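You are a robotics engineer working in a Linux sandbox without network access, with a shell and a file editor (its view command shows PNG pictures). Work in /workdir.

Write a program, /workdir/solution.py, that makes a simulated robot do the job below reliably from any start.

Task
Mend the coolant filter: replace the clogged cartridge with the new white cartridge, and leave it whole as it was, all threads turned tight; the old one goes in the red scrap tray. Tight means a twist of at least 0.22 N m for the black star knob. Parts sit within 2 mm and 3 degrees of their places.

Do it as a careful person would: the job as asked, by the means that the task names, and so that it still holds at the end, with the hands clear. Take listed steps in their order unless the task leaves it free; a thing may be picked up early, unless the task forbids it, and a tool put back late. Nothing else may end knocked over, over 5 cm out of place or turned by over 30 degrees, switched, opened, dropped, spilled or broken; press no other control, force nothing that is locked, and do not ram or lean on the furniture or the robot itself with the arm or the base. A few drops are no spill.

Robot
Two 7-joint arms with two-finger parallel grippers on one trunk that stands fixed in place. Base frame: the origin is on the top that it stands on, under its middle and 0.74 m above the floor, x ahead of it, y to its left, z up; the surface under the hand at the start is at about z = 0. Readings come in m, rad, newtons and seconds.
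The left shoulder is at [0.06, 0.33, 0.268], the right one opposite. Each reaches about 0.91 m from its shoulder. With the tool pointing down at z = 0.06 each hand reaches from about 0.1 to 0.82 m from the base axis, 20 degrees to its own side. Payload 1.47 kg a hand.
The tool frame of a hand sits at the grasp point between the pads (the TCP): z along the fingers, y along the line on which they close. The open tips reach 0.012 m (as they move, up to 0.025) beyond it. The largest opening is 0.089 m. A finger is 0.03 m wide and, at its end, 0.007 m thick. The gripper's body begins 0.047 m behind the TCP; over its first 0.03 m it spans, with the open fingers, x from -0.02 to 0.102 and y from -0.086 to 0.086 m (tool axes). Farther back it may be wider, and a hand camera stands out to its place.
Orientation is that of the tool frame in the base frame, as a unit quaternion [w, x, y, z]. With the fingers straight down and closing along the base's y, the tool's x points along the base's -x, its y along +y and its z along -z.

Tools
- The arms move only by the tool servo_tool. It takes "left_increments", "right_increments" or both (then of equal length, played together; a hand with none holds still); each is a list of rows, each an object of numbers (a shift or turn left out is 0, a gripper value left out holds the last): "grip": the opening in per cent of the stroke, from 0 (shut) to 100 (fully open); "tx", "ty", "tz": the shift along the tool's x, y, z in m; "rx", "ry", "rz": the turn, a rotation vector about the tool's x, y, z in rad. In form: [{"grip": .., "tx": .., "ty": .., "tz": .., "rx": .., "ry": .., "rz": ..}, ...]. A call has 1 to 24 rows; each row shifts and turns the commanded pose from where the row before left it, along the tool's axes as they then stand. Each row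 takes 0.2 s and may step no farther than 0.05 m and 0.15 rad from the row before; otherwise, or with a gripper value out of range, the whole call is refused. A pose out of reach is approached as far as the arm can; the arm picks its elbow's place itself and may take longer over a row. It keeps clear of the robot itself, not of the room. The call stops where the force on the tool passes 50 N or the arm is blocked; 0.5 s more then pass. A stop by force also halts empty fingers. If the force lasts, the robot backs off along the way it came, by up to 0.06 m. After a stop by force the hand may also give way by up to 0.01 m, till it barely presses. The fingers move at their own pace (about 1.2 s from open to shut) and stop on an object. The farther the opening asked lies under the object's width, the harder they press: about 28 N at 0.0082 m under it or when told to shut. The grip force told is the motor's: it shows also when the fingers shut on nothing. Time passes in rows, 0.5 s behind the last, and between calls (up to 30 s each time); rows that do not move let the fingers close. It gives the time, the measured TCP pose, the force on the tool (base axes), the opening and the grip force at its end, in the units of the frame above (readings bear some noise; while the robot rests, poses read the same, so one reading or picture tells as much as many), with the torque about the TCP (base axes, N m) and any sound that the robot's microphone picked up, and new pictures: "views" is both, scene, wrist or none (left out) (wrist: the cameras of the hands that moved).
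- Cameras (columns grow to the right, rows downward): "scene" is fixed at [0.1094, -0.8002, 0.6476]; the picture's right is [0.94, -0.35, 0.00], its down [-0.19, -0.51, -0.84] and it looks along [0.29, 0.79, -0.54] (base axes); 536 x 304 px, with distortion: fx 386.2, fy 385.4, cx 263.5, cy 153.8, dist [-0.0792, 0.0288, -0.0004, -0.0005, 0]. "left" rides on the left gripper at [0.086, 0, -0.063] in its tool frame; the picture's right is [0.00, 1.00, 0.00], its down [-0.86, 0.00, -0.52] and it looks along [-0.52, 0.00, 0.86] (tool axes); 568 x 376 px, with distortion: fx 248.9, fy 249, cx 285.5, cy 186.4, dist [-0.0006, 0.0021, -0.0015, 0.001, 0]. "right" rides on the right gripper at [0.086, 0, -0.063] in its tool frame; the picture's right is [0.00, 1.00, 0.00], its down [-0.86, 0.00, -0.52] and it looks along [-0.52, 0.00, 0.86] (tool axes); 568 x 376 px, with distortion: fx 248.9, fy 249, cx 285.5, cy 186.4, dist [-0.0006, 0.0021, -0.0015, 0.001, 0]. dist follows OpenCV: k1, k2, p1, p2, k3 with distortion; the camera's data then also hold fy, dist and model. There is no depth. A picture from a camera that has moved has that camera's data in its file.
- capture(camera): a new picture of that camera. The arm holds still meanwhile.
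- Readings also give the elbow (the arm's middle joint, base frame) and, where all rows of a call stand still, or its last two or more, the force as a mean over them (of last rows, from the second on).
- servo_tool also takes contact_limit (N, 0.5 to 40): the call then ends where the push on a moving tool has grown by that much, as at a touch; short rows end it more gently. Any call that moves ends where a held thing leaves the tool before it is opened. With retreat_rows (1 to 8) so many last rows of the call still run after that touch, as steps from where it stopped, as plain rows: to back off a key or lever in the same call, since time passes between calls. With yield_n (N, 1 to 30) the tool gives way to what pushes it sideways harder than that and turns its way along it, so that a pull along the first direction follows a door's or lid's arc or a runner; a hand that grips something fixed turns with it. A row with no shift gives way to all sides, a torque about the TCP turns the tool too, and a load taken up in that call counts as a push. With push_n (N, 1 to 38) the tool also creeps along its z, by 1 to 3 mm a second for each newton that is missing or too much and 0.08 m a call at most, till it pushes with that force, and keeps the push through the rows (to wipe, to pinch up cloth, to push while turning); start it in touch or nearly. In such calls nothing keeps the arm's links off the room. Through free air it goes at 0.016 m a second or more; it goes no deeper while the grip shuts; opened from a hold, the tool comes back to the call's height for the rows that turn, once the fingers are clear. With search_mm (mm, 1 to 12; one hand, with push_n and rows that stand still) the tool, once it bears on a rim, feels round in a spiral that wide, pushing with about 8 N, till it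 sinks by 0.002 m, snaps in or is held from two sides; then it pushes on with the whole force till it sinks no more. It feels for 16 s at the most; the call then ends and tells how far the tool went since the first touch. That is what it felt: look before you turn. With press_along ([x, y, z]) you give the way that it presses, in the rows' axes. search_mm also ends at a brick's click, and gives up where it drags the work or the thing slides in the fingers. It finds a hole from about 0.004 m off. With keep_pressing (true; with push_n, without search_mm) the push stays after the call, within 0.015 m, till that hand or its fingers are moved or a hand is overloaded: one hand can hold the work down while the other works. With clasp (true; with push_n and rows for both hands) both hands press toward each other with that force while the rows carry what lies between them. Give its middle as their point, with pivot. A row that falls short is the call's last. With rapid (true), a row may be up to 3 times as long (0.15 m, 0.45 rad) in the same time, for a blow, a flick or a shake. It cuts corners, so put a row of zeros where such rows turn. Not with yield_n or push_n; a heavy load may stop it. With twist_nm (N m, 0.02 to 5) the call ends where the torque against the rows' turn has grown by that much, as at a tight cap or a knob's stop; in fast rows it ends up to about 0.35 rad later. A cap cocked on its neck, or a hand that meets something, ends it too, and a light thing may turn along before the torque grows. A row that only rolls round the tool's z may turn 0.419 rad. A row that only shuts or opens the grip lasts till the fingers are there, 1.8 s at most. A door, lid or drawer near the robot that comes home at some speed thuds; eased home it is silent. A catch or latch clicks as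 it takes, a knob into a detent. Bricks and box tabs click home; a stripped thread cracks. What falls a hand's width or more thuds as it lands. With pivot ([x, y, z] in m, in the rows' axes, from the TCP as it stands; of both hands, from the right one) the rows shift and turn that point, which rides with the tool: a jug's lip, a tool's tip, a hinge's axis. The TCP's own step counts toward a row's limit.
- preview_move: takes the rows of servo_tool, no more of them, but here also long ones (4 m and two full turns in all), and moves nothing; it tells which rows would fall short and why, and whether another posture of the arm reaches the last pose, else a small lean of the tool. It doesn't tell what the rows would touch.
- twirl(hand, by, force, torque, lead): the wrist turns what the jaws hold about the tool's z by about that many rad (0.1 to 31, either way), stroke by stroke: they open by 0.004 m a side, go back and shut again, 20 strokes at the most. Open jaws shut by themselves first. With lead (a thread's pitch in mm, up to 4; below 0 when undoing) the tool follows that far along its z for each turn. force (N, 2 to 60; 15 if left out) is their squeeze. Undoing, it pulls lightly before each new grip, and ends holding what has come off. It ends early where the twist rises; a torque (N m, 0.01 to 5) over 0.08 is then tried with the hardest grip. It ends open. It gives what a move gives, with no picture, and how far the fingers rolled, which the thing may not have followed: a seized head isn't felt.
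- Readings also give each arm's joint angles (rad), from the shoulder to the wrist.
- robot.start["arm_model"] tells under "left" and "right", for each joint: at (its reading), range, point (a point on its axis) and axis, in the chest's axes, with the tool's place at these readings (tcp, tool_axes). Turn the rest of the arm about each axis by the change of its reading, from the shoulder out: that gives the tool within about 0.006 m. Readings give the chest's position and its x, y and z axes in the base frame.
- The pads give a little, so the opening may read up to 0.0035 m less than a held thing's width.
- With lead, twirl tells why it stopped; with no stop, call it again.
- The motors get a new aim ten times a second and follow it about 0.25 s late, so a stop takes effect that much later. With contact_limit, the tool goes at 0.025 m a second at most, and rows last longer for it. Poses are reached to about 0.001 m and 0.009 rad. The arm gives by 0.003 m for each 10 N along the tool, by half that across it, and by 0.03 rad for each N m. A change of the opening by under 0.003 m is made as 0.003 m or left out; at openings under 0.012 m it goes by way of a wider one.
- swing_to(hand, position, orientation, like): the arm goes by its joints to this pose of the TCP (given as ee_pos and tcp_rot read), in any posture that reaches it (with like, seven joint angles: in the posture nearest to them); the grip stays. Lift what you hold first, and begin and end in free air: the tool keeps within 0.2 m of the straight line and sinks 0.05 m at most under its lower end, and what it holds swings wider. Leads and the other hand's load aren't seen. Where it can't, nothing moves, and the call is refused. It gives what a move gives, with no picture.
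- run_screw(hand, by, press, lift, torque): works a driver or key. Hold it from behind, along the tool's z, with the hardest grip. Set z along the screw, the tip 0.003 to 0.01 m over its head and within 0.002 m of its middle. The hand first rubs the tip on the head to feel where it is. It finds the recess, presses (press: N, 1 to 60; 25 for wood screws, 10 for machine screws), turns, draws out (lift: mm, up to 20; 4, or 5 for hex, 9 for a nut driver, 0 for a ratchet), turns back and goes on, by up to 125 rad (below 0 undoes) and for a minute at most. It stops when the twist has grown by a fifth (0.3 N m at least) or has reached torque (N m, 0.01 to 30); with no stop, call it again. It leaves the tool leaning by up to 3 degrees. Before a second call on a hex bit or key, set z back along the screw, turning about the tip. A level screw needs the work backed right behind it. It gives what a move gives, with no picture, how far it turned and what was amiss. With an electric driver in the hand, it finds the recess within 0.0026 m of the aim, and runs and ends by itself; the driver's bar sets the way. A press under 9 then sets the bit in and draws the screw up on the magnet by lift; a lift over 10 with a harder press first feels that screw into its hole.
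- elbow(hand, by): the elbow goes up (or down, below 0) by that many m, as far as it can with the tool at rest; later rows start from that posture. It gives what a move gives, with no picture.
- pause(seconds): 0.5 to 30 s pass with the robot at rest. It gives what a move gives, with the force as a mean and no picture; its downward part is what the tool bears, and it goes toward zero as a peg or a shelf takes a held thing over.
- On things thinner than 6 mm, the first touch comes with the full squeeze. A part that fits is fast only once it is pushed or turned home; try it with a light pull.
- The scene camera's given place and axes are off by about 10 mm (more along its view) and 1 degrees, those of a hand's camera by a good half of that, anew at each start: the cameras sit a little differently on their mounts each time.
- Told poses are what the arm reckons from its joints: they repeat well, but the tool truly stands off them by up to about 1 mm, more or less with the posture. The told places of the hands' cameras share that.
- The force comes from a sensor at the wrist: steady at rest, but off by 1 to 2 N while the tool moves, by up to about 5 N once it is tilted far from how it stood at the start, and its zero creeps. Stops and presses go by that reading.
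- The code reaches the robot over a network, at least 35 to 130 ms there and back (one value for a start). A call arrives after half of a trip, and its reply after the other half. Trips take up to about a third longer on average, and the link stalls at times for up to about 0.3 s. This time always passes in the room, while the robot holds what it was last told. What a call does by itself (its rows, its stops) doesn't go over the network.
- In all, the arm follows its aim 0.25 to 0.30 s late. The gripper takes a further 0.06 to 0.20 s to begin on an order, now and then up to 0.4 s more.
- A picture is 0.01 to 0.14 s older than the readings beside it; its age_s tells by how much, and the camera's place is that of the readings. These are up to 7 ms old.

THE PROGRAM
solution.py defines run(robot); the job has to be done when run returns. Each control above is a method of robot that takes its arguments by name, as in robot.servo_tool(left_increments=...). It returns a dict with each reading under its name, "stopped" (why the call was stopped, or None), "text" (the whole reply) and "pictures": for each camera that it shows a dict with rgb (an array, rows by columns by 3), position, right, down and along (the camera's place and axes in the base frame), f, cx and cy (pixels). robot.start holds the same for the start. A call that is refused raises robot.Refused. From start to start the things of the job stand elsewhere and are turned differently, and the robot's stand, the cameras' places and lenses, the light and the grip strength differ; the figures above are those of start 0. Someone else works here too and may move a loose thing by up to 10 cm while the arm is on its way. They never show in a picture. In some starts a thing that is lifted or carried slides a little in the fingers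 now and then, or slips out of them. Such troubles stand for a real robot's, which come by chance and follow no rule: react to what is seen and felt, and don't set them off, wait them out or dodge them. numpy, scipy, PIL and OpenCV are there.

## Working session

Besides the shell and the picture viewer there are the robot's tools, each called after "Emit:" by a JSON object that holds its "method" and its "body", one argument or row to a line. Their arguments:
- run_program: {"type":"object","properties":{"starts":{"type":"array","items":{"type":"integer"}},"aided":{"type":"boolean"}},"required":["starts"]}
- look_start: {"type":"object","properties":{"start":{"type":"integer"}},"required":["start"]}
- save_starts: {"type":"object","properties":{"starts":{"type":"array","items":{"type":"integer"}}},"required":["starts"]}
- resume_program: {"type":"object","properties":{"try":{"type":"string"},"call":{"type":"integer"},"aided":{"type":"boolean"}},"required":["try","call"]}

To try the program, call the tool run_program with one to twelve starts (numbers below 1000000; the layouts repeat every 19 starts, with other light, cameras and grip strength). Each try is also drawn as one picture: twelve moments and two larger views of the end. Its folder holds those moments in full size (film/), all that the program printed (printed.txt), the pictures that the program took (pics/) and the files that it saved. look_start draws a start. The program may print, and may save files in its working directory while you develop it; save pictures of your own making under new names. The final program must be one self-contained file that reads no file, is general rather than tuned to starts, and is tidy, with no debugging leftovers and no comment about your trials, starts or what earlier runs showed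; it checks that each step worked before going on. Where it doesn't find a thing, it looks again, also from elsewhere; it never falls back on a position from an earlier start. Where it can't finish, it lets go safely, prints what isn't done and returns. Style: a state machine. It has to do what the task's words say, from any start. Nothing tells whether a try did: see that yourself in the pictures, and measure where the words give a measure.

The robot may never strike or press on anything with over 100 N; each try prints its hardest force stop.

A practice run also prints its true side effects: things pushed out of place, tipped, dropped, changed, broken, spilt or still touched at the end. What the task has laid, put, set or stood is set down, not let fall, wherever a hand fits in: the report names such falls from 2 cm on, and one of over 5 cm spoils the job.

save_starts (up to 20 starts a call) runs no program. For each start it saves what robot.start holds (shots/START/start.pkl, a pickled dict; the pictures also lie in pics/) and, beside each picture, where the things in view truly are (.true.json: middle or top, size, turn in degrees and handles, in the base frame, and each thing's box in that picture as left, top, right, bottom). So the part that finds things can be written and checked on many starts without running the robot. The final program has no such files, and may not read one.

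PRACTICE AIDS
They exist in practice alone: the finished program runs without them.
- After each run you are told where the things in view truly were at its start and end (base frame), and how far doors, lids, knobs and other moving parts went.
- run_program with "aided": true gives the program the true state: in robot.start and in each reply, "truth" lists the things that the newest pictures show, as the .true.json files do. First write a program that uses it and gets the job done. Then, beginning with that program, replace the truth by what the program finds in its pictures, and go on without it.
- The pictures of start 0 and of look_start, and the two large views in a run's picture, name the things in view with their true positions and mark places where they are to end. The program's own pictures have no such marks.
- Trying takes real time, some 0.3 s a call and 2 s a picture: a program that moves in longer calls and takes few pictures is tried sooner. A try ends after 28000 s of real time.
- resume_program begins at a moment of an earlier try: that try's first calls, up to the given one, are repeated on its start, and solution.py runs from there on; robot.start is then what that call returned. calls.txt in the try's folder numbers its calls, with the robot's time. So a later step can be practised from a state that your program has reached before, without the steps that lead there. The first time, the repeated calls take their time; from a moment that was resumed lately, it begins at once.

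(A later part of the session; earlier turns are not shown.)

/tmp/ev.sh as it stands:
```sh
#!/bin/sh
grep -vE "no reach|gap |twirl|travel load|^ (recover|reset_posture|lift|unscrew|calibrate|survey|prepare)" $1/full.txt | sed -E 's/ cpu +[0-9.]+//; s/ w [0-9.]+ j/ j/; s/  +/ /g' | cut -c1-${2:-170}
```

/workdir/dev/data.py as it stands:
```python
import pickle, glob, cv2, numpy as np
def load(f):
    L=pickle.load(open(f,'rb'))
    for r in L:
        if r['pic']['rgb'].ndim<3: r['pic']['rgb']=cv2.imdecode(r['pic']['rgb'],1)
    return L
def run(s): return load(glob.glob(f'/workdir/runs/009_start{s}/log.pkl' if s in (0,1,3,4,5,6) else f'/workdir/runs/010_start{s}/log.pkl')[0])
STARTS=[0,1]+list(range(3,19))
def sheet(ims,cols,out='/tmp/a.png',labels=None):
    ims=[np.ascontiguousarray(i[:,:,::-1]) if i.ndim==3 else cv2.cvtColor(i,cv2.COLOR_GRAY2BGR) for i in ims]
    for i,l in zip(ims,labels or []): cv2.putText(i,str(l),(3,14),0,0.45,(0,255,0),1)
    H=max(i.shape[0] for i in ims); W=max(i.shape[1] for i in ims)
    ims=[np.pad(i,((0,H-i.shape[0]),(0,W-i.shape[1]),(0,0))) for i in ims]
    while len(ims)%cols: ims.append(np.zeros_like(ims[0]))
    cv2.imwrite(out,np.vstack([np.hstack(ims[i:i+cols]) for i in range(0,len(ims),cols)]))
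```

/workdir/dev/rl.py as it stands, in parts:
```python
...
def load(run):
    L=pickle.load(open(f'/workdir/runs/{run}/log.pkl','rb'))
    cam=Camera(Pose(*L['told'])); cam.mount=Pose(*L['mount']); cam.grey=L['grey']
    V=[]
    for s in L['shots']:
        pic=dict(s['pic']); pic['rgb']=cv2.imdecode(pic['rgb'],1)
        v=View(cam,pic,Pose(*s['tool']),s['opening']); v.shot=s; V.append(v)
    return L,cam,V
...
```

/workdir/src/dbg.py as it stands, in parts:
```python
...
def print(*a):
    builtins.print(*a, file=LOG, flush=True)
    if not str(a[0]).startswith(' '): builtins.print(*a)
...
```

```bash
cd /workdir/runs; /tmp/ev.sh 031_start229 190 | head -70; cat ../src/dbg.py
```

```text
 ranked 1.82 [0.084 0.042 0.032] tilt 0.0 err [0.3, 1.9, 0.0] true tilt 0
 rod [0.2099 0.0005 0. ] [-0.1, 0.5] mount [-0.0029 -0.0035 0.0008 -0.0028 -0.0066 -0. ] tray [0.295 0.18 0. ] [0.294, 0.18, 0.018] new bench [0.084 0.042 0.032] tilt 0.0 err [0.3, 1.9, 0.0]
 take_stock star knob t 93 [0.204 0.001 0.189 0.018 0.001] j [1.1, -0.3, 0.0, 2.5, 0.0, 1.0, -2.0]
 hover [ 0.21 0. 0.162 -0. 0. ] room 93
 on_rod #20 [0.21 0.001 0.142] tilt 0.0 err [-0.1, 0.5, -0.5] true tilt 0 over seat 0.0
 locate star knob t 107 [ 0.21 0. 0.212 -0. -0. ] j [1.1, -0.3, 0.0, 2.4, 0.0, 1.0, -2.0]
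 hover [0.21 0.001 0.162 0.011 0. ] room 93
 grasp star knob t 112 [ 0.21 0.001 0.162 0.01 -0. ] j [1.1, -0.3, 0.0, 2.5, 0.0, 0.9, -2.0]
 regauge #21 True slide [0.0, 0.0, 0.0] [ 0.21 -0. 0.169] tilt 0.3 err [0.2, -0.2, -0.3] true tilt 1 over seat 26.2
 DROP star knob set_down [ 0.222 -0.012 0.191 0.607 0.001]
 set_down star knob t 301 [ 0.243 -0.037 0.182 0.384 0.001] j [0.9, -0.4, 0.1, 2.5, 0.0, 1.0, -2.5]
star knob: it slipped out of the fingers
 locate star knob t 304 [ 0.243 -0.037 0.25 0.384 0.002] j [0.9, -0.4, 0.1, 2.4, 0.0, 1.2, -2.5]
 ranked 1.04 [0.063 0.059 0.018] tilt 90.6 err [-158.1, 70.2, -124.7] true tilt 0
 on_rod #25 NONE true [0.221, -0.011, 0.143] tilt 0 
 ranked 1.24 [0.063 0.057 0.018] tilt 89.9 err [-157.7, 68.3, -124.7] true tilt 0
 search star knob t 367 [ 0.27 -0.1 0.38 -4.512 0.352] j [0.3, -0.4, 0.6, 2.0, -0.1, 1.8, 2.1]
 locate star knob t 398 [ 0.27 -0.101 0.38 -4.512 0.352] j [0.3, -0.4, 0.6, 2.0, -0.1, 1.8, 2.1]
star knob: there is no clear way to the place
 locate star knob t 406 [ 0.27 -0.1 0.38 -0.004 -0.004] j [0.9, -0.5, -0.0, 2.1, -0.0, 1.6, -2.3]
 ranked 0.87 [0.217 0.213 0.014] tilt 50.7 err [-4.3, 223.6, -128.7] true tilt 0
 on_rod #32 NONE true [0.221, -0.011, 0.143] tilt 0 
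 ranked 0.97 [0.069 0.007 0.018] tilt 90.0 err [-151.7, 17.9, -124.8] true tilt 0
 ranked 0.97 [0.069 0.007 0.018] tilt 90.0 err [-151.7, 17.9, -124.8] true tilt 0
 ranked 0.97 [0.069 0.007 0.018] tilt 90.0 err [-151.7, 17.9, -124.8] true tilt 0
 ranked 0.97 [0.069 0.007 0.018] tilt 90.0 err [-151.7, 17.9, -124.8] true tilt 0
 ranked 0.97 [0.069 0.007 0.018] tilt 90.0 err [-151.7, 17.9, -124.8] true tilt 0
 search star knob t 687 [ 0.25 -0.62 0.261 -6.432 0.349] j [-1.6, -0.3, 0.7, 2.2, -0.1, 1.4, 2.3]
 locate star knob t 718 [ 0.25 -0.621 0.261 -6.432 0.349] j [-1.6, -0.3, 0.7, 2.2, -0.1, 1.4, 2.3]
star knob: there is no clear way to the place
 locate star knob t 731 [ 0.27 -0.1 0.38 -0.002 0.004] j [0.9, -0.5, -0.0, 2.1, -0.0, 1.6, -2.3]
 ranked 1.19 [-0.111 -0.023 0.018] tilt 90.4 err [-331.7, -12.3, -124.7] true tilt 0
 on_rod #51 NONE true [0.221, -0.011, 0.143] tilt 0 
 ranked 1.09 [-0.111 -0.023 0.018] tilt 90.4 err [-331.7, -12.3, -124.7] true tilt 0
 ranked 1.09 [-0.111 -0.023 0.018] tilt 90.4 err [-331.7, -12.3, -124.7] true tilt 0
 ranked 1.10 [-0.111 -0.023 0.018] tilt 90.4 err [-331.7, -12.3, -124.7] true tilt 0
 ranked 1.10 [-0.111 -0.023 0.018] tilt 90.4 err [-331.7, -12.3, -124.7] true tilt 0
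 ranked 1.10 [-0.111 -0.023 0.018] tilt 90.4 err [-331.7, -12.3, -124.7] true tilt 0
 search star knob t 1015 [ 0.25 -0.62 0.261 -6.231 0.35 ] j [-1.3, -0.3, 0.4, 2.2, -0.2, 1.4, 2.2]
 locate star knob t 1046 [ 0.25 -0.62 0.261 -6.231 0.348] j [-1.3, -0.3, 0.4, 2.2, -0.2, 1.4, 2.2]
star knob: there is no clear way to the place
 locate star knob t 1059 [ 0.27 -0.1 0.38 0.004 0.004] j [0.9, -0.5, -0.0, 2.1, -0.0, 1.6, -2.3]
 ranked 0.00 NONE true [0.221, -0.011, 0.143] tilt 0
 on_rod #67 NONE true [0.221, -0.011, 0.143] tilt 0 
 ranked 1.08 [0.063 0.061 0.014] tilt 50.7 err [-157.7, 71.8, -128.7] true tilt 0
 ranked 1.08 [0.063 0.061 0.014] tilt 50.7 err [-157.7, 71.8, -128.7] true tilt 0
 ranked 1.03 [0.068 0.013 0.018] tilt 89.9 err [-153.3, 23.9, -124.7] true tilt 0
 ranked 1.03 [0.068 0.013 0.018] tilt 89.9 err [-153.3, 23.9, -124.7] true tilt 0
 ranked 1.03 [0.068 0.013 0.018] tilt 89.9 err [-153.3, 23.9, -124.7] true tilt 0
 search star knob t 1281 [ 0.25 -0.62 0.26 -6.33 0.353] j [-1.5, -0.3, 0.6, 2.2, -0.1, 1.4, 2.3]
 hover [0.069 0.013 0.031 0.199 0.5 ] room -27
 spot #83 NONE true [0.221, -0.011, 0.143] tilt 0 
 locate star knob t 1328 [0.069 0.013 0.203 0.198 0.5 ] j [1.2, -0.2, 0.1, 2.4, 0.5, 1.3, -2.3]
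star knob: it is not where it was expected
 locate star knob t 1331 [0.07 0.013 0.25 0.197 0.499] j [1.2, -0.3, 0.1, 2.3, 0.4, 1.4, -2.2]
 ranked 0.97 [-0.008 -0.302 0.014] tilt 50.5 err [-229.4, -290.7, -128.7] true tilt 0
 on_rod #87 NONE true [0.221, -0.011, 0.143] tilt 0 
 ranked 0.92 [-0.007 -0.302 0.018] tilt 89.5 err [-227.7, -290.9, -124.6] true tilt 0
 ranked 0.87 [0.064 0.061 0.014] tilt 50.5 err [-157.2, 72.2, -128.7] true tilt 0
 ranked 0.81 [-0.005 0.304 0.018] tilt 90.1 err [-226.4, 314.8, -124.7] true tilt 0
 ranked 0.81 [-0.005 0.304 0.018] tilt 90.1 err [-226.4, 314.8, -124.7] true tilt 0
 ranked 0.81 [-0.005 0.304 0.018] tilt 90.1 err [-226.4, 314.8, -124.7] true tilt 0
 search star knob t 1607 [ 0.249 -0.62 0.261 -6.435 0.353] j [-1.5, -0.3, 0.6, 2.2, -0.1, 1.5, 2.4]
 locate star knob t 1639 [ 0.249 -0.62 0.261 -6.437 0.353] j [-1.5, -0.3, 0.6, 2.2, -0.1, 1.5, 2.4]
star knob: there is no clear way to the place
 locate star knob t 1651 [ 0.27 -0.1 0.38 0.004 -0.002] j [0.9, -0.5, -0.0, 2.1, -0.0, 1.6, -2.3]
 ranked 0.64 [0.099 0.001 0.014] tilt 50.7 err [-121.6, 12.4, -128.7] true tilt 0
 on_rod #104 NONE true [0.221, -0.011, 0.143] tilt 0 
 ranked 1.09 [0.063 0.061 0.014] tilt 50.5 err [-158.3, 72.3, -128.7] true tilt 0
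 ranked 1.09 [0.063 0.061 0.014] tilt 50.5 err [-158.3, 72.3, -128.7] true tilt 0


# ---- dev only
import pickle, builtins, traceback, time
LOG = open('full.txt', 'w')
def print(*a):
    builtins.print(*a, file=LOG, flush=True)
    if not str(a[0]).startswith(' '): builtins.print(*a)
NAMES = {'star knob': 'black star knob', 'housing': 'blue filter housing', 'retainer': 'yellow retainer', 'clogged cartridge': 'clogged cartridge', 'new cartridge': 'white cartridge'}
SHOTS = []
np.set_printoptions(precision=4, suppress=True, linewidth=200)
def mm(x): return (np.asarray(x) * 1e3).round(1).tolist()
class Dev(Job):
    def __init__(s, robot):
        super().__init__(robot); s.state = ''; s.T = {}
        for n in 'prepare survey calibrate take_stock locate search draw_clear grasp unscrew lift set_down discard insert check_seat tighten check_knob finish recover reset_posture give_up'.split():
            setattr(s, n, s.traced(n, getattr(s, n)))
    def traced(s, n, f):
        def g():
            s.state = n; t0 = time.process_time()
            try: return f()
            finally: print(' %-11s %-17s t %5.0f cpu %4.1f' % (n, s.part.name if s.steps else '', s.arm.reply['t'], time.process_time() - t0), s.arm.stance.round(3), 'w', s.arm.width, 'j', np.round(s.arm.joints, 1).tolist())
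        return g
    def look(s):
        v = super().look(); truth = s.arm.reply.get('truth', [])
        s.T.update({t['name']: t for t in truth}); s.seen = [t['name'] for t in truth]
        pic = dict(v.picture); pic['rgb'] = cv2.imencode('.png', pic['rgb'])[1]
        SHOTS.append(dict(state=s.state, part=s.part.name, pic=pic, tool=(v.tool.p, v.tool.R), opening=v.opening, truth=truth, t=s.arm.reply['t'],
                          pose=None if s.part.pose is None else (s.part.pose.p, s.part.pose.R), grip=None if s.grip is None else (s.grip.p, s.grip.R)))
        return v
    def err(s, part, pose):
        t = s.T.get(NAMES[part.name])
        if pose is None: return 'NONE' + ('' if t is None else ' true %s tilt %s' % (t['centre'], t['tilt']))
        out = '%s tilt %.1f' % (part.shape.middle(pose).round(3), math.degrees(pose.tilt))
        return out if t is None else out + ' err %s true tilt %s%s' % (mm(part.shape.middle(pose) - t['centre']), t['tilt'], '' if t['name'] in s.seen else ' UNSEEN')
    def spot(s, part, view):
        p = super().spot(part, view)
        if part.place != 'rod': print('    spot #%d' % (len(SHOTS) - 1), s.err(part, p), '' if p is None else 'share %.2f' % fit(part.shape, p, view, sliding(part.shape, p), (2, 2))[0])
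        return p
    def on_rod(s, part, view):
        p = super().on_rod(part, view); print('    on_rod #%d' % (len(SHOTS) - 1), s.err(part, p), '' if p is None else 'over seat %.1f' % ((p.p[2] - part.seat) * 1e3)); return p
    def regauge(s, *a):
        g = s.grip; ok = super().regauge(*a)
        print('    regauge #%d' % (len(SHOTS) - 1), ok, 'slide', mm(s.grip.p - g.p), s.err(s.part, s.arm.tool @ s.grip), 'over seat %.1f' % (s.height_over_seat() * 1e3)); return ok
    def height_over_seat(s):
        h = super().height_over_seat(); print('      gap %.1f' % (h * 1e3), 'foot off', mm(((s.arm.tool @ s.grip).p - s.bench.rod)[:2])); return h
    def look_for_tray(s):
        p = super().look_for_tray(); t = s.T.get('red scrap tray'); print('    tray #%d' % (len(SHOTS) - 1), p.p, t and t['centre']); return p
    def take_stock(s):
        r = super().take_stock(); k = s.T.get('black star knob'); t = s.T.get('red scrap tray'); s.seen = list(s.T)
        print('    rod', s.bench.rod, k and mm(s.bench.rod[:2] - k['centre'][:2]), 'mount', s.camera.told.twist_to(s.camera.mount), 'tray', s.bench.tray.p, t and t['centre'], 'new', s.new.place, s.err(s.new, s.new.pose))
        return r
    def draw_clear(s):
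        before = s.part.middle; r = super().draw_clear(); print("    DRAW", s.part.name, before.round(3), "hand", mm((s.part.middle - before)[:2])); return r
    def standing_out(s, part, finds, views):
        r = super().standing_out(part, finds, views); print('    ranked %.2f' % r[0], s.err(part, r[1])); return r
    def route(s, goal):
        s.legs = super().route(goal); return s.legs
    def travel(s, goal):
        legs = s.route(goal); body = s.body(); col = s.bench.columns(s.part)
        if s.arm.load or min(s.bench.clearance(l, body, col) for l in legs) < .003:
            print('      travel', 'load' if s.arm.load else 'TIGHT', [round(1e3 * s.bench.clearance(l, body, col)) for l in legs], 'z', (np.vstack(legs)[:, 2] * 100).round().astype(int).tolist())
        super().travel(goal)
    def hover(s, options, height, *o):
        st = super().hover(options, height, *o)
        print('      hover', st.round(3), 'room %.0f' % (1e3 * s.room(st, *o))); return st
_reaches = Arm.reaches
def reaches(s, stances):
    picks = np.unique(np.linspace(0, len(stances) - 1, 24).round().astype(int))
    text = s.robot.preview_move(**{f'{s.side}_increments': s.rows(stances[picks])})['text']
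    ok = 'every row is in reach' in text
    if not ok: print('      no reach', stances[-1].round(2), text[-200:].replace('\n', ' '))
    return ok
Arm.reaches = reaches
_twirl = Arm.twirl
def twirl(s, **k):
    r = _twirl(s, **k); print('      twirl', s.tool.p, s.reply['fingers rolled'], r); return r
Arm.twirl = twirl
_rest = Arm.rest
def rest(s, **k):
    r = _rest(s, **k)
    if not k: print('      torque', r['right_wrist_torque'])
    return r
Arm.rest = rest
def run(robot):
    job = (Trial if 'Trial' in globals() else Dev)(robot)
    try: job.run()
    except Exception: print('CRASH', traceback.format_exc())
    finally:
        c = job.camera
        pickle.dump(dict(shots=SHOTS, told=(c.told.p, c.told.R), mount=(c.mount.p, c.mount.R), grey=c.grey, rod=job.bench.rod), open('log.pkl', 'wb'))
```

```bash
cd /workdir/runs; /tmp/ev.sh 031_start231 190 | grep -n "" | sed -n 18,62p; cat ../dev/rl.py | head -40
```

```text
18: regauge #24 True slide [0.0, 0.0, 0.0] [ 0.259 -0.05 0.202] tilt 0.2 err [0.5, -0.2, 0.1] true tilt 0 over seat 115.9
19: hover [ 0.32 -0.24 0.078 -0.942 0. ] room 75
20: spot #25 [ 0.321 -0.24 0.044] tilt 0.0 err [0.6, -0.7, -0.8] true tilt 0 share 0.95
21: set_down housing t 344 [ 0.32 -0.24 0.128 -0.938 -0. ] j [0.9, -0.7, -0.6, 2.8, -0.5, 0.9, -1.5]
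22: hover [ 0.26 -0.05 0.137 -0.314 0. ] room 67
23: on_rod #26 [ 0.26 -0.05 0.112] tilt 0.0 err [-0.0, -0.1, 0.2] true tilt 0 over seat 0.5
24: locate retainer t 352 [ 0.26 -0.05 0.188 -0.315 0.001] j [1.1, -0.4, -0.1, 2.5, -0.1, 1.0, -1.8]
25: hover [ 0.26 -0.05 0.138 -0.314 0. ] room 68
26: grasp retainer t 357 [ 0.26 -0.05 0.138 -0.316 0.001] j [1.1, -0.3, -0.1, 2.6, -0.0, 0.8, -1.8]
27: regauge #27 True slide [0.0, 0.0, 0.0] [ 0.26 -0.05 0.168] tilt 0.0 err [0.4, -0.8, 0.5] true tilt 0 over seat 56.8
28: DROP retainer set_down [ 0.313 -0.092 0.167 -0.505 0.001]
29: set_down retainer t 364 [ 0.345 -0.126 0.116 -0.63 -0.001] j [0.9, -0.2, -0.3, 2.6, -0.1, 0.7, -1.8]
30:retainer: it slipped out of the fingers
31: locate retainer t 370 [ 0.345 -0.126 0.25 -0.631 -0.002] j [0.9, -0.4, -0.2, 2.4, -0.1, 1.2, -1.8]
32: ranked 1.93 [ 0.423 -0.146 0.011] tilt 180.0 err [0.6, 0.0, -0.3] true tilt 180
33: search retainer t 388 [ 0.344 -0.126 0.24 -4.72 0.351] j [0.7, -0.2, 0.1, 2.2, -0.2, 1.4, 2.4]
34: hover [ 0.423 -0.146 0.028 -0.314 0. ] room 21
35: spot #31 [ 0.422 -0.146 0.011] tilt 180.0 err [0.5, -0.1, -0.3] true tilt 180 share 0.94
36: locate retainer t 405 [ 0.423 -0.146 0.078 -0.314 -0. ] j [1.1, 0.1, -0.6, 2.5, 0.1, 0.6, -2.4]
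37: hover [ 0.422 -0.146 0.028 -0.314 0. ] room 21
38: grasp retainer t 412 [ 0.423 -0.146 0.028 -0.314 -0.001] j [1.0, 0.2, -0.5, 2.5, 0.2, 0.5, -2.5]
39: hover [ 0.425 -0.355 0.025 -1.257 1.028] room 35
40: spot #33 [ 0.401 -0.337 0.014] tilt 123.0 err [-0.3, -0.1, 0.4] true tilt 122 share 0.95
41: set_down retainer t 426 [ 0.424 -0.354 0.076 -1.254 1.027] j [0.1, 0.6, -0.7, 2.0, 0.9, 1.7, -2.9]
42: hover [ 0.399 -0.339 0.03 -2.184 0. ] room 18
43: spot #34 [ 0.4 -0.337 0.014] tilt 123.2 err [-0.6, -0.3, 0.1] true tilt 122 share 0.91
44: locate retainer t 433 [ 0.399 -0.339 0.08 -2.185 -0. ] j [0.3, -0.2, -0.4, 2.7, -0.1, 0.6, -0.9]
45: hover [ 0.399 -0.34 0.03 -2.194 0. ] room 18
46: grasp retainer t 440 [ 0.399 -0.34 0.03 -2.194 -0.001] j [0.4, 0.0, -0.4, 2.7, 0.0, 0.4, -1.0]
47: DROP retainer set_down [ 0.416 -0.35 0.056 -1.967 0.002]
48: set_down retainer t 446 [ 0.425 -0.361 0.056 -1.739 0.004] j [0.3, 0.0, -0.4, 2.6, 0.0, 0.5, -1.5]
49:retainer: it slipped out of the fingers
50: locate retainer t 455 [ 0.425 -0.361 0.25 -1.739 0.004] j [0.3, -0.4, -0.4, 2.3, -0.2, 1.2, -1.4]
51: ranked 1.93 [ 0.429 -0.337 0.011] tilt 180.0 err [0.2, -0.3, -0.3] true tilt 180
52: search retainer t 475 [ 0.425 -0.358 0.24 -5.316 0.349] j [-0.6, -0.2, 0.6, 2.2, -0.2, 1.3, 2.2]
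53: hover [ 0.429 -0.337 0.028 -0.942 0. ] room 15
54: spot #39 [ 0.378 -0.261 0.011] tilt 180.0 err [-0.3, -0.0, -0.3] true tilt 180 share 0.93
55: hover [ 0.386 -0.272 0.026 -0.942 1.13 ] room 11
56: spot #40 [ 0.378 -0.261 0.011] tilt 180.0 err [-0.3, 0.0, -0.3] true tilt 180 share 0.95
57: locate retainer t 498 [ 0.386 -0.272 0.107 -0.943 1.131] j [0.2, 0.5, -0.5, 2.1, 0.7, 1.8, -2.9]
58: hover [ 0.386 -0.272 0.026 -0.942 1.13 ] room 11
59: grasp retainer t 505 [ 0.386 -0.272 0.026 -0.943 1.129] j [0.2, 0.7, -0.5, 2.0, 0.8, 1.7, -3.0]
60: DROP retainer lift [ 0.386 -0.272 0.051 -0.943 1.129]
61:retainer: it slipped out of the fingers
62: locate retainer t 519 [ 0.386 -0.272 0.25 -0.942 1.128] j [0.2, 0.2, -0.6, 2.0, 0.7, 2.0, -2.7]
"""load a dev run's log as views"""
from main import *
import pickle
from data import sheet
np.set_printoptions(precision=4,suppress=True,linewidth=170)
def load(run):
    L=pickle.load(open(f'/workdir/runs/{run}/log.pkl','rb'))
    cam=Camera(Pose(*L['told'])); cam.mount=Pose(*L['mount']); cam.grey=L['grey']
    V=[]
    for s in L['shots']:
        pic=dict(s['pic']); pic['rgb']=cv2.imdecode(pic['rgb'],1)
        v=View(cam,pic,Pose(*s['tool']),s['opening']); v.shot=s; V.append(v)
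    return L,cam,V
def draw(v,items=()):
    im=v.picture['rgb'].copy()
    for shape,pose,col in items:
        for tone,pts,n in outline(shape,pose,v):
            for u in v.project(pts): cv2.circle(im,(int(round(u[0])),int(round(u[1]))),0,col,-1)
    return im
```

```bash
cd /workdir/runs; /tmp/ev.sh 031_start234 170 | grep -E "DROP|retainer:|ranked|spot" | head -70; echo; /tmp/ev.sh 031_start235 170 | grep -E "DROP|: |ranked|spot|DRAW" | head -70
```

```text
 ranked 1.91 [ 0.327 -0.203 0.032] tilt 0.0 err [0.2, -0.2, 0.0] true tilt 0
 DROP star knob set_down [ 0.422 -0.176 0.118 -0.352 0.002]
 ranked 1.83 [ 0.434 -0.191 0.018] tilt 89.8 err [0.1, 0.5, 1.3] true tilt 90
 spot #25 [ 0.434 -0.192 0.018] tilt 88.3 err [0.4, -0.1, 1.3] true tilt 90 share 0.65
 spot #27 [ 0.462 -0.242 0.011] tilt 0.0 err [0.6, 0.4, -0.6] true tilt 0 share 0.82
 spot #30 [ 0.34 -0.34 0.044] tilt 0.0 err [0.3, -0.4, -0.8] true tilt 0 share 0.95
 DROP retainer set_down [ 0.48 -0.38 0.062 -1.257 0. ]
retainer: it slipped out of the fingers
 ranked 1.94 [ 0.476 -0.375 0.011] tilt 0.0 err [0.2, 0.4, -0.3] true tilt 0
 spot #36 [ 0.476 -0.375 0.011] tilt 0.0 err [0.0, 0.2, -0.3] true tilt 0 share 0.96
 spot #39 [ 0.48 -0.381 0.011] tilt 0.0 err [0.2, 0.1, -0.3] true tilt 0 share 0.97
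 spot #43 [0.215 0.19 0.036] tilt 0.0 err [-0.5, 0.2, -0.0] true tilt 0 share 0.81
 spot #45 [ 0.327 -0.203 0.032] tilt 0.0 err [0.1, -0.2, -0.0] true tilt 0 share 0.93
 spot #50 [ 0.48 -0.381 0.011] tilt 0.0 err [0.3, 0.1, -0.3] true tilt 0 share 0.97
 DROP retainer insert [ 0.479 -0.356 0.063 -1.206 0. ]
retainer: it slipped out of the fingers
 ranked 1.93 [ 0.48 -0.365 0.011] tilt 0.0 err [-0.0, -0.0, -0.3] true tilt 0
 spot #56 [ 0.48 -0.365 0.011] tilt 0.0 err [-0.1, 0.1, -0.3] true tilt 0 share 0.94
 DROP retainer insert [ 0.432 -0.207 0.077 -0.698 -0. ]
retainer: it slipped out of the fingers
 ranked 1.92 [ 0.428 -0.214 0.011] tilt 0.0 err [-0.1, 0.2, -0.3] true tilt 0
 spot #62 [ 0.428 -0.214 0.011] tilt 0.0 err [0.1, 0.1, -0.3] true tilt 0 share 0.95
 DROP retainer insert [ 0.26 -0.05 0.2 -0.314 0. ]
retainer: it slipped out of the fingers
retainer: it is not where it was expected
 ranked 0.47 [0.262 0.005 0.014] tilt 121.6 err [-166.3, 219.4, -21.5] true tilt 0 UNSEEN
 ranked 0.51 [0.264 0.001 0.015] tilt 121.4 err [308.7, -282.4, 3.5] true tilt 0
 ranked 0.51 [0.264 0.001 0.015] tilt 121.4 err [308.7, -282.4, 3.5] true tilt 0 UNSEEN
 ranked 1.83 [-0.047 0.283 0.011] tilt 0.0 err [-1.9, 0.1, -0.3] true tilt 0
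retainer: there is no clear way to the place
 ranked 0.00 NONE true [-0.045, 0.283, 0.011] tilt 0
 ranked 0.50 [0.263 0.002 0.015] tilt 121.5 err [308.0, -281.5, 3.5] true tilt 0
 ranked 0.50 [0.263 0.002 0.015] tilt 121.5 err [308.0, -281.5, 3.5] true tilt 0 UNSEEN
 ranked 0.83 [-0.046 0.283 0.011] tilt 0.0 err [-0.8, -0.5, -0.3] true tilt 0 UNSEEN
 ranked 0.83 [-0.046 0.283 0.011] tilt 0.0 err [-0.8, -0.5, -0.3] true tilt 0 UNSEEN
 ranked 0.83 [-0.046 0.283 0.011] tilt 0.0 err [-0.8, -0.5, -0.3] true tilt 0 UNSEEN
retainer: there is no clear way to the place
 ranked 0.00 NONE true [-0.045, 0.283, 0.011] tilt 0
 ranked 0.51 [ 0.255 -0. 0.015] tilt 120.9 err [300.5, -283.3, 3.6] true tilt 0
 ranked 0.51 [ 0.255 -0.103 0.014] tilt 120.7 err [300.4, -386.3, 3.5] true tilt 0 UNSEEN
 ranked 1.49 [-0.047 0.283 0.011] tilt 0.0 err [-1.7, 0.2, -0.3] true tilt 0
retainer: there is no clear way to the place
 ranked 0.00 NONE true [-0.045, 0.283, 0.011] tilt 0
 ranked 0.50 [0.264 0.001 0.015] tilt 121.5 err [308.9, -282.5, 3.5] true tilt 0
 ranked 0.50 [0.264 0.001 0.015] tilt 121.5 err [308.9, -282.5, 3.5] true tilt 0 UNSEEN
 ranked 1.34 [-0.047 0.283 0.011] tilt 0.0 err [-1.8, 0.2, -0.3] true tilt 0
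retainer: there is no clear way to the place
 ranked 0.00 NONE true [-0.045, 0.283, 0.011] tilt 0
 ranked 0.47 [0.254 0. 0.015] tilt 121.0 err [299.4, -282.8, 3.5] true tilt 0
 ranked 0.47 [0.254 0. 0.015] tilt 121.0 err [299.4, -282.8, 3.5] true tilt 0 UNSEEN
 ranked 0.60 [-0.046 0.282 0.011] tilt 0.0 err [-1.1, -0.6, -0.3] true tilt 0 UNSEEN
 ranked 0.60 [-0.046 0.282 0.011] tilt 0.0 err [-1.1, -0.6, -0.3] true tilt 0 UNSEEN
 ranked 0.60 [-0.046 0.282 0.011] tilt 0.0 err [-1.1, -0.6, -0.3] true tilt 0 UNSEEN
retainer: it is nowhere in sight
 ranked 0.00 NONE true [-0.045, 0.283, 0.011] tilt 0
 ranked 0.51 [ 0.265 -0.001 0.015] tilt 120.3 err [309.8, -284.4, 3.6] true tilt 0
 ranked 0.51 [ 0.265 -0.001 0.015] tilt 120.3 err [309.8, -284.4, 3.6] true tilt 0 UNSEEN
 ranked 1.22 [-0.047 0.283 0.011] tilt 0.0 err [-1.5, 0.3, -0.3] true tilt 0
retainer: there is no clear way to the place
 ranked 0.00 NONE true [-0.045, 0.283, 0.011] tilt 0
 ranked 0.45 [0.211 0.192 0.015] tilt 0.0 err [255.9, -91.2, 3.7] true tilt 0
 ranked 0.46 [ 0.261 -0.102 0.014] tilt 120.4 err [306.0, -384.6, 3.5] true tilt 0 UNSEEN
 ranked 1.09 [-0.047 0.283 0.011] tilt 0.0 err [-1.6, -0.1, -0.3] true tilt 0
 ranked 1.09 [-0.047 0.283 0.011] tilt 0.0 err [-1.6, -0.1, -0.3] true tilt 0 UNSEEN
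 ranked 1.09 [-0.047 0.283 0.011] tilt 0.0 err [-1.6, -0.1, -0.3] true tilt 0 UNSEEN
retainer: there is no clear way to the place
 ranked 0.00 NONE true [-0.045, 0.283, 0.011] tilt 0
 ranked 0.49 [ 0.264 -0. 0.015] tilt 121.0 err [309.1, -283.4, 3.5] true tilt 0
 ranked 0.49 [ 0.264 -0. 0.015] tilt 121.0 err [309.1, -283.4, 3.5] true tilt 0 UNSEEN
 ranked 0.57 [ 0.263 -0.006 0.015] tilt 120.9 err [308.2, -289.3, 3.5] true tilt 0 UNSEEN

 ranked 1.93 [ 0.24 -0.296 0.032] tilt 0.0 err [-0.0, -0.5, -0.0] true tilt 0
 spot #22 [0.339 0.021 0.011] tilt 0.0 err [0.4, 0.6, -0.6] true tilt 0 share 0.78
 DROP housing set_down [ 0.29 -0.186 0.238 -0.508 0.001]
housing: it slipped out of the fingers
 ranked 1.87 [ 0.244 -0.384 0.024] tilt 91.7 err [-0.6, -0.6, -3.7] true tilt 90
 spot #28 [ 0.245 -0.383 0.027] tilt 90.3 err [-0.2, -0.4, -0.7] true tilt 90 share 0.98
 spot #30 [ 0.321 -0.441 0.027] tilt 89.7 err [0.6, 0.3, -0.7] true tilt 90 share 0.99
 spot #31 [ 0.321 -0.441 0.028] tilt 89.8 err [0.6, 0.5, -0.3] true tilt 90 share 0.97
 spot #33 [ 0.32 -0.44 0.044] tilt 0.0 err [-0.5, 0.6, -0.8] true tilt 0 share 0.86
 DROP retainer set_down [ 0.422 -0.299 0.29 -1.032 0.001]
retainer: it slipped out of the fingers
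 ranked 0.74 [ 0.261 -0.3 0.014] tilt 120.4 err [-6.3, 1.5, -3.5] true tilt 62
 ranked 1.33 [ 0.269 -0.304 0.015] tilt 120.0 err [2.1, -1.7, -3.3] true tilt 62
 spot #43 NONE true [0.267, -0.302, 0.018] tilt 62 
retainer: it is not where it was expected
 ranked 1.14 [ 0.267 -0.303 0.015] tilt 120.8 err [-0.3, -0.8, -3.4] true tilt 62
 ranked 1.24 [ 0.269 -0.304 0.015] tilt 120.6 err [1.8, -1.9, -3.5] true tilt 62
 spot #51 NONE true [0.267, -0.302, 0.018] tilt 62 
retainer: it is not where it was expected
 ranked 0.98 [ 0.267 -0.301 0.015] tilt 120.9 err [0.1, 0.9, -3.5] true tilt 62
 ranked 1.11 [ 0.269 -0.303 0.015] tilt 120.8 err [1.8, -1.2, -3.5] true tilt 62
 ranked 1.18 [ 0.269 -0.303 0.015] tilt 120.8 err [1.8, -1.2, -3.5] true tilt 62
 ranked 1.18 [ 0.269 -0.303 0.015] tilt 120.8 err [1.8, -1.2, -3.5] true tilt 62 UNSEEN
 ranked 1.18 [ 0.269 -0.303 0.015] tilt 120.8 err [1.8, -1.2, -3.5] true tilt 62
 ranked 1.18 [ 0.269 -0.303 0.015] tilt 120.8 err [1.8, -1.2, -3.5] true tilt 62
 spot #71 NONE true [0.267, -0.302, 0.018] tilt 62 
retainer: it is not where it was expected
 ranked 0.89 [ 0.267 -0.303 0.015] tilt 120.7 err [-0.3, -0.7, -3.4] true tilt 62
 ranked 1.02 [ 0.268 -0.304 0.015] tilt 120.6 err [1.4, -1.7, -3.5] true tilt 62
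 ranked 1.05 [ 0.268 -0.304 0.015] tilt 120.6 err [1.4, -1.7, -3.5] true tilt 62
 ranked 1.05 [ 0.268 -0.304 0.015] tilt 120.6 err [1.4, -1.7, -3.5] true tilt 62 UNSEEN
 ranked 1.05 [ 0.268 -0.304 0.015] tilt 120.6 err [1.4, -1.7, -3.5] true tilt 62
 ranked 1.05 [ 0.268 -0.304 0.015] tilt 120.6 err [1.4, -1.7, -3.5] true tilt 62
 DRAW retainer [ 0.268 -0.304 0.015] hand [34.2, -11.1]
 spot #91 [ 0.304 -0.307 0.011] tilt 180.0 err [0.2, -0.0, -0.3] true tilt 180 share 0.95
 spot #92 [ 0.304 -0.307 0.011] tilt 180.0 err [0.1, -0.5, -0.3] true tilt 180 share 0.97
 spot #94 [ 0.319 -0.579 0.014] tilt 123.1 err [-0.2, -0.4, 0.5] true tilt 122 share 0.98
 spot #95 [ 0.319 -0.58 0.014] tilt 122.9 err [-0.3, -0.8, 0.4] true tilt 122 share 0.77
 spot #97 [ 0.234 -0.567 0.011] tilt 0.0 err [0.3, -0.0, -0.3] true tilt 0 share 0.97
 DROP clogged cartridge discard [ 0.181 0.086 0.118 0.23 -0. ]
clogged cartridge: it slipped out of the fingers
 ranked 1.78 [0.13 0.08 0.024] tilt 90.7 err [-0.1, -0.0, -0.5] true tilt 90
 spot #103 [0.13 0.08 0.025] tilt 89.8 err [-0.2, -0.2, -0.2] true tilt 90 share 0.77
 DRAW clogged cartridge [0.13 0.08 0.025] hand [21.2, 29.1]
 spot #104 NONE true [0.154, 0.116, 0.025] tilt 90 
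clogged cartridge: it is not where it was expected
 ranked 1.63 [0.154 0.116 0.024] tilt 90.7 err [-0.0, -0.0, -0.6] true tilt 90
 spot #108 [0.154 0.116 0.024] tilt 90.5 err [0.2, -0.0, -0.8] true tilt 90 share 0.83
 spot #111 [0.15 0.12 0.024] tilt 90.5 err [0.4, 0.2, -0.0] true tilt 90 share 0.85
 spot #113 [ 0.226 -0.294 0.032] tilt 0.0 err [-0.0, -0.1, 0.0] true tilt 0 share 0.91
 spot #114 [ 0.226 -0.294 0.032] tilt 0.0 err [0.1, -0.2, -0.0] true tilt 0 share 0.93
 spot #119 [ 0.234 -0.568 0.011] tilt 0.0 err [0.4, -0.5, -0.3] true tilt 0 share 0.96
 spot #124 [ 0.321 -0.441 0.044] tilt 0.0 err [-0.2, -0.2, -0.8] true tilt 0 share 0.97
 spot #129 [0.339 0.02 0.011] tilt 0.0 err [0.1, 0.5, -0.6] true tilt 0 share 0.81
Done: the new cartridge is in, the knob is tight and the clogged cartridge is in the tray.
```

```bash
cd /workdir/dev; cat > w1.py <<'E'
import sys
from rl import *
L,cam,V=load(sys.argv[1])
last={}
for i,v in enumerate(V):
    for t in v.shot['truth']:
        c=np.array(t['centre'])
        if t['name'] in last and np.linalg.norm(c-last[t['name']][1])>0.004 and t['name'] not in ('black star knob','yellow retainer','clogged cartridge'):
            print(t['name'],'moved between',last[t['name']][0],i,last[t['name']][1],c, V[last[t['name']][0]].shot['state'], V[last[t['name']][0]].shot['t'], v.shot['state'], v.shot['part'], v.shot['t'])
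        last[t['name']]=(i,c)
E
python w1.py 031_start235; cd ../runs; sed -n 1,200p 031_start235/full.txt | grep -n "" | sed -n 30,75p | cut -c1-220
```

```text
30: lift        housing           t   344 cpu  0.0 [ 0.26  -0.15   0.236 -0.315  0.001] w 0.0559 j [0.9, -0.7, -0.1, 2.6, -0.1, 1.2, -2.0]
31:      travel load [25, 15, 69] z [24, 24, 24, 24, 24, 21, 18, 15, 16, 16, 16, 16, 13, 11, 11, 11, 10]
32:  DROP housing set_down [ 0.29  -0.186  0.238 -0.508  0.001]
33: set_down    housing           t   349 cpu  0.2 [ 0.313 -0.228  0.208 -0.702  0.   ] w 0.0 j [0.7, -0.7, -0.3, 2.7, -0.2, 1.2, -1.9]
34:housing: it slipped out of the fingers
35: recover     housing           t   352 cpu  0.0 [ 0.313 -0.228  0.25  -0.702 -0.   ] w 0.0 j [0.7, -0.7, -0.2, 2.6, -0.2, 1.3, -1.9]
36: locate      housing           t   352 cpu  0.0 [ 0.313 -0.228  0.25  -0.702 -0.   ] w 0.0 j [0.7, -0.7, -0.2, 2.6, -0.2, 1.3, -1.9]
37:    ranked 1.87 [ 0.244 -0.384  0.024] tilt 91.7 err [-0.6, -0.6, -3.7] true tilt 90
38: search      housing           t   370 cpu  3.0 [ 0.313 -0.228  0.24  -4.958  0.351] w 0.0888 j [0.4, -0.5, 0.2, 2.4, -0.2, 1.4, 2.4]
39:      hover [ 0.246 -0.378  0.036 -1.851  0.   ] room 14
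40:    spot #28 [ 0.245 -0.383  0.027] tilt 90.3 err [-0.2, -0.4, -0.7] true tilt 90 share 0.98
41: locate      housing           t   385 cpu  0.4 [ 0.246 -0.378  0.086 -1.85  -0.   ] w 0.0821 j [-0.0, -0.9, -0.4, 3.2, -0.4, 0.9, -1.3]
42:      hover [ 0.246 -0.378  0.039 -1.852  0.   ] room 18
43: grasp       housing           t   392 cpu  0.1 [ 0.246 -0.378  0.039 -1.851 -0.001] w 0.0552 j [0.6, -1.3, -1.3, 3.1, -1.3, 1.3, -0.8]
44: lift        housing           t   395 cpu  0.0 [ 0.246 -0.377  0.064 -1.85  -0.001] w 0.0552 j [0.2, -0.9, -0.7, 3.2, -0.7, 0.9, -1.1]
45:      travel load [16, 16, 58] z [7, 7, 7, 7, 7, 7, 7, 6]
46:      hover [ 0.32  -0.434  0.039 -1.571 -0.002] room 52
47:    spot #30 [ 0.321 -0.441  0.027] tilt 89.7 err [0.6, 0.3, -0.7] true tilt 90 share 0.99
48: set_down    housing           t   404 cpu  1.0 [ 0.32  -0.434  0.09  -1.568  0.   ] w 0.0816 j [0.4, -0.6, -0.9, 2.8, -0.6, 0.8, -1.5]
49:      hover [ 0.321 -0.429  0.038 -1.573 -0.5  ] room 27
50:    spot #31 [ 0.321 -0.441  0.028] tilt 89.8 err [0.6, 0.5, -0.3] true tilt 90 share 0.97
51: locate      housing           t   409 cpu  0.6 [ 0.321 -0.429  0.088 -1.574 -0.501] w 0.0816 j [0.3, -0.4, -0.4, 2.9, -1.0, 0.9, -0.9]
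52:      hover [ 0.321 -0.429  0.038 -1.571 -0.5  ] room 27
53: grasp       housing           t   416 cpu  0.1 [ 0.321 -0.429  0.038 -1.571 -0.5  ] w 0.0552 j [0.3, -0.2, -0.5, 2.9, -1.1, 0.7, -0.7]
54: lift        housing           t   417 cpu  0.0 [ 0.321 -0.429  0.063 -1.572 -0.5  ] w 0.0552 j [0.3, -0.3, -0.4, 2.9, -1.0, 0.8, -0.8]
55:      travel load [36, 42, 81] z [7, 7, 8, 8, 9, 9, 9, 9, 9, 9, 9, 9, 9, 9, 9, 9, 8]
56:      hover [ 0.32  -0.45   0.056 -1.571  1.076] room 57
57:    spot #33 [ 0.32  -0.44   0.044] tilt 0.0 err [-0.5, 0.6, -0.8] true tilt 0 share 0.86
58: set_down    housing           t   429 cpu  0.6 [ 0.32  -0.451  0.122 -1.57   1.074] w 0.0821 j [0.9, -0.9, -1.8, 2.3, -0.1, 1.4, -2.1]
59:      hover [ 0.26  -0.15   0.137 -0.314  0.   ] room 67
60:    on_rod #34 [ 0.26  -0.15   0.112] tilt 0.0 err [0.0, 0.1, -0.5] true tilt 0 over seat -0.2
61: locate      retainer          t   440 cpu  0.2 [ 0.26  -0.15   0.187 -0.314  0.   ] w 0.048 j [3.0, 0.9, -2.4, 2.7, 0.6, 1.3, -2.6]
62:      hover [ 0.26  -0.15   0.137 -0.314  0.   ] room 67
63: grasp       retainer          t   447 cpu  0.0 [ 0.26  -0.15   0.137 -0.314  0.001] w 0.0216 j [3.0, 0.9, -2.2, 2.8, 0.8, 1.2, -2.7]
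64:      gap 57.2 foot off [-0.6, 0.1]
65:    regauge #35 True slide [0.0, 0.0, 0.0] [ 0.26  -0.15   0.169] tilt 0.0 err [-0.5, 0.0, -0.1] true tilt 0 over seat 57.2
66: lift        retainer          t   450 cpu  0.1 [ 0.26  -0.15   0.194 -0.314  0.002] w 0.0216 j [3.1, 0.9, -2.4, 2.7, 0.6, 1.3, -2.6]
67:      travel load [15, 15, 19] z [20, 20, 20, 20, 19, 16, 13, 12, 14, 17, 20, 23, 26, 29, 32, 33, 33, 33, 33, 31, 28, 25, 25, 22, 20, 17, 14, 12, 9, 6]
68:  DROP retainer set_down [ 0.422 -0.299  0.29  -1.032  0.001]
69: set_down    retainer          t   457 cpu  0.3 [ 0.439 -0.339  0.333 -1.155 -0.002] w 0.0 j [2.1, 0.5, -2.4, 2.1, 0.3, 1.5, -2.3]
70:retainer: it slipped out of the fingers
71: recover     retainer          t   457 cpu  0.0 [ 0.439 -0.339  0.333 -1.155 -0.002] w 0.0 j [2.1, 0.5, -2.4, 2.1, 0.3, 1.5, -2.3]
72: locate      retainer          t   457 cpu  0.0 [ 0.439 -0.339  0.333 -1.155 -0.002] w 0.0 j [2.1, 0.5, -2.4, 2.1, 0.3, 1.5, -2.3]
73:    ranked 0.74 [ 0.261 -0.3    0.014] tilt 120.4 err [-6.3, 1.5, -3.5] true tilt 62
74:    on_rod #39 NONE true [0.267, -0.302, 0.018] tilt 62 
75:    ranked 1.33 [ 0.269 -0.304  0.015] tilt 120.0 err [2.1, -1.7, -3.3] true tilt 62Traceback (most recent call last):
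  File "/workdir/dev/w1.py", line 7, in <module>
    c=np.array(t['centre'])
               ~^^^^^^^^^^
KeyError: 'centre'
```

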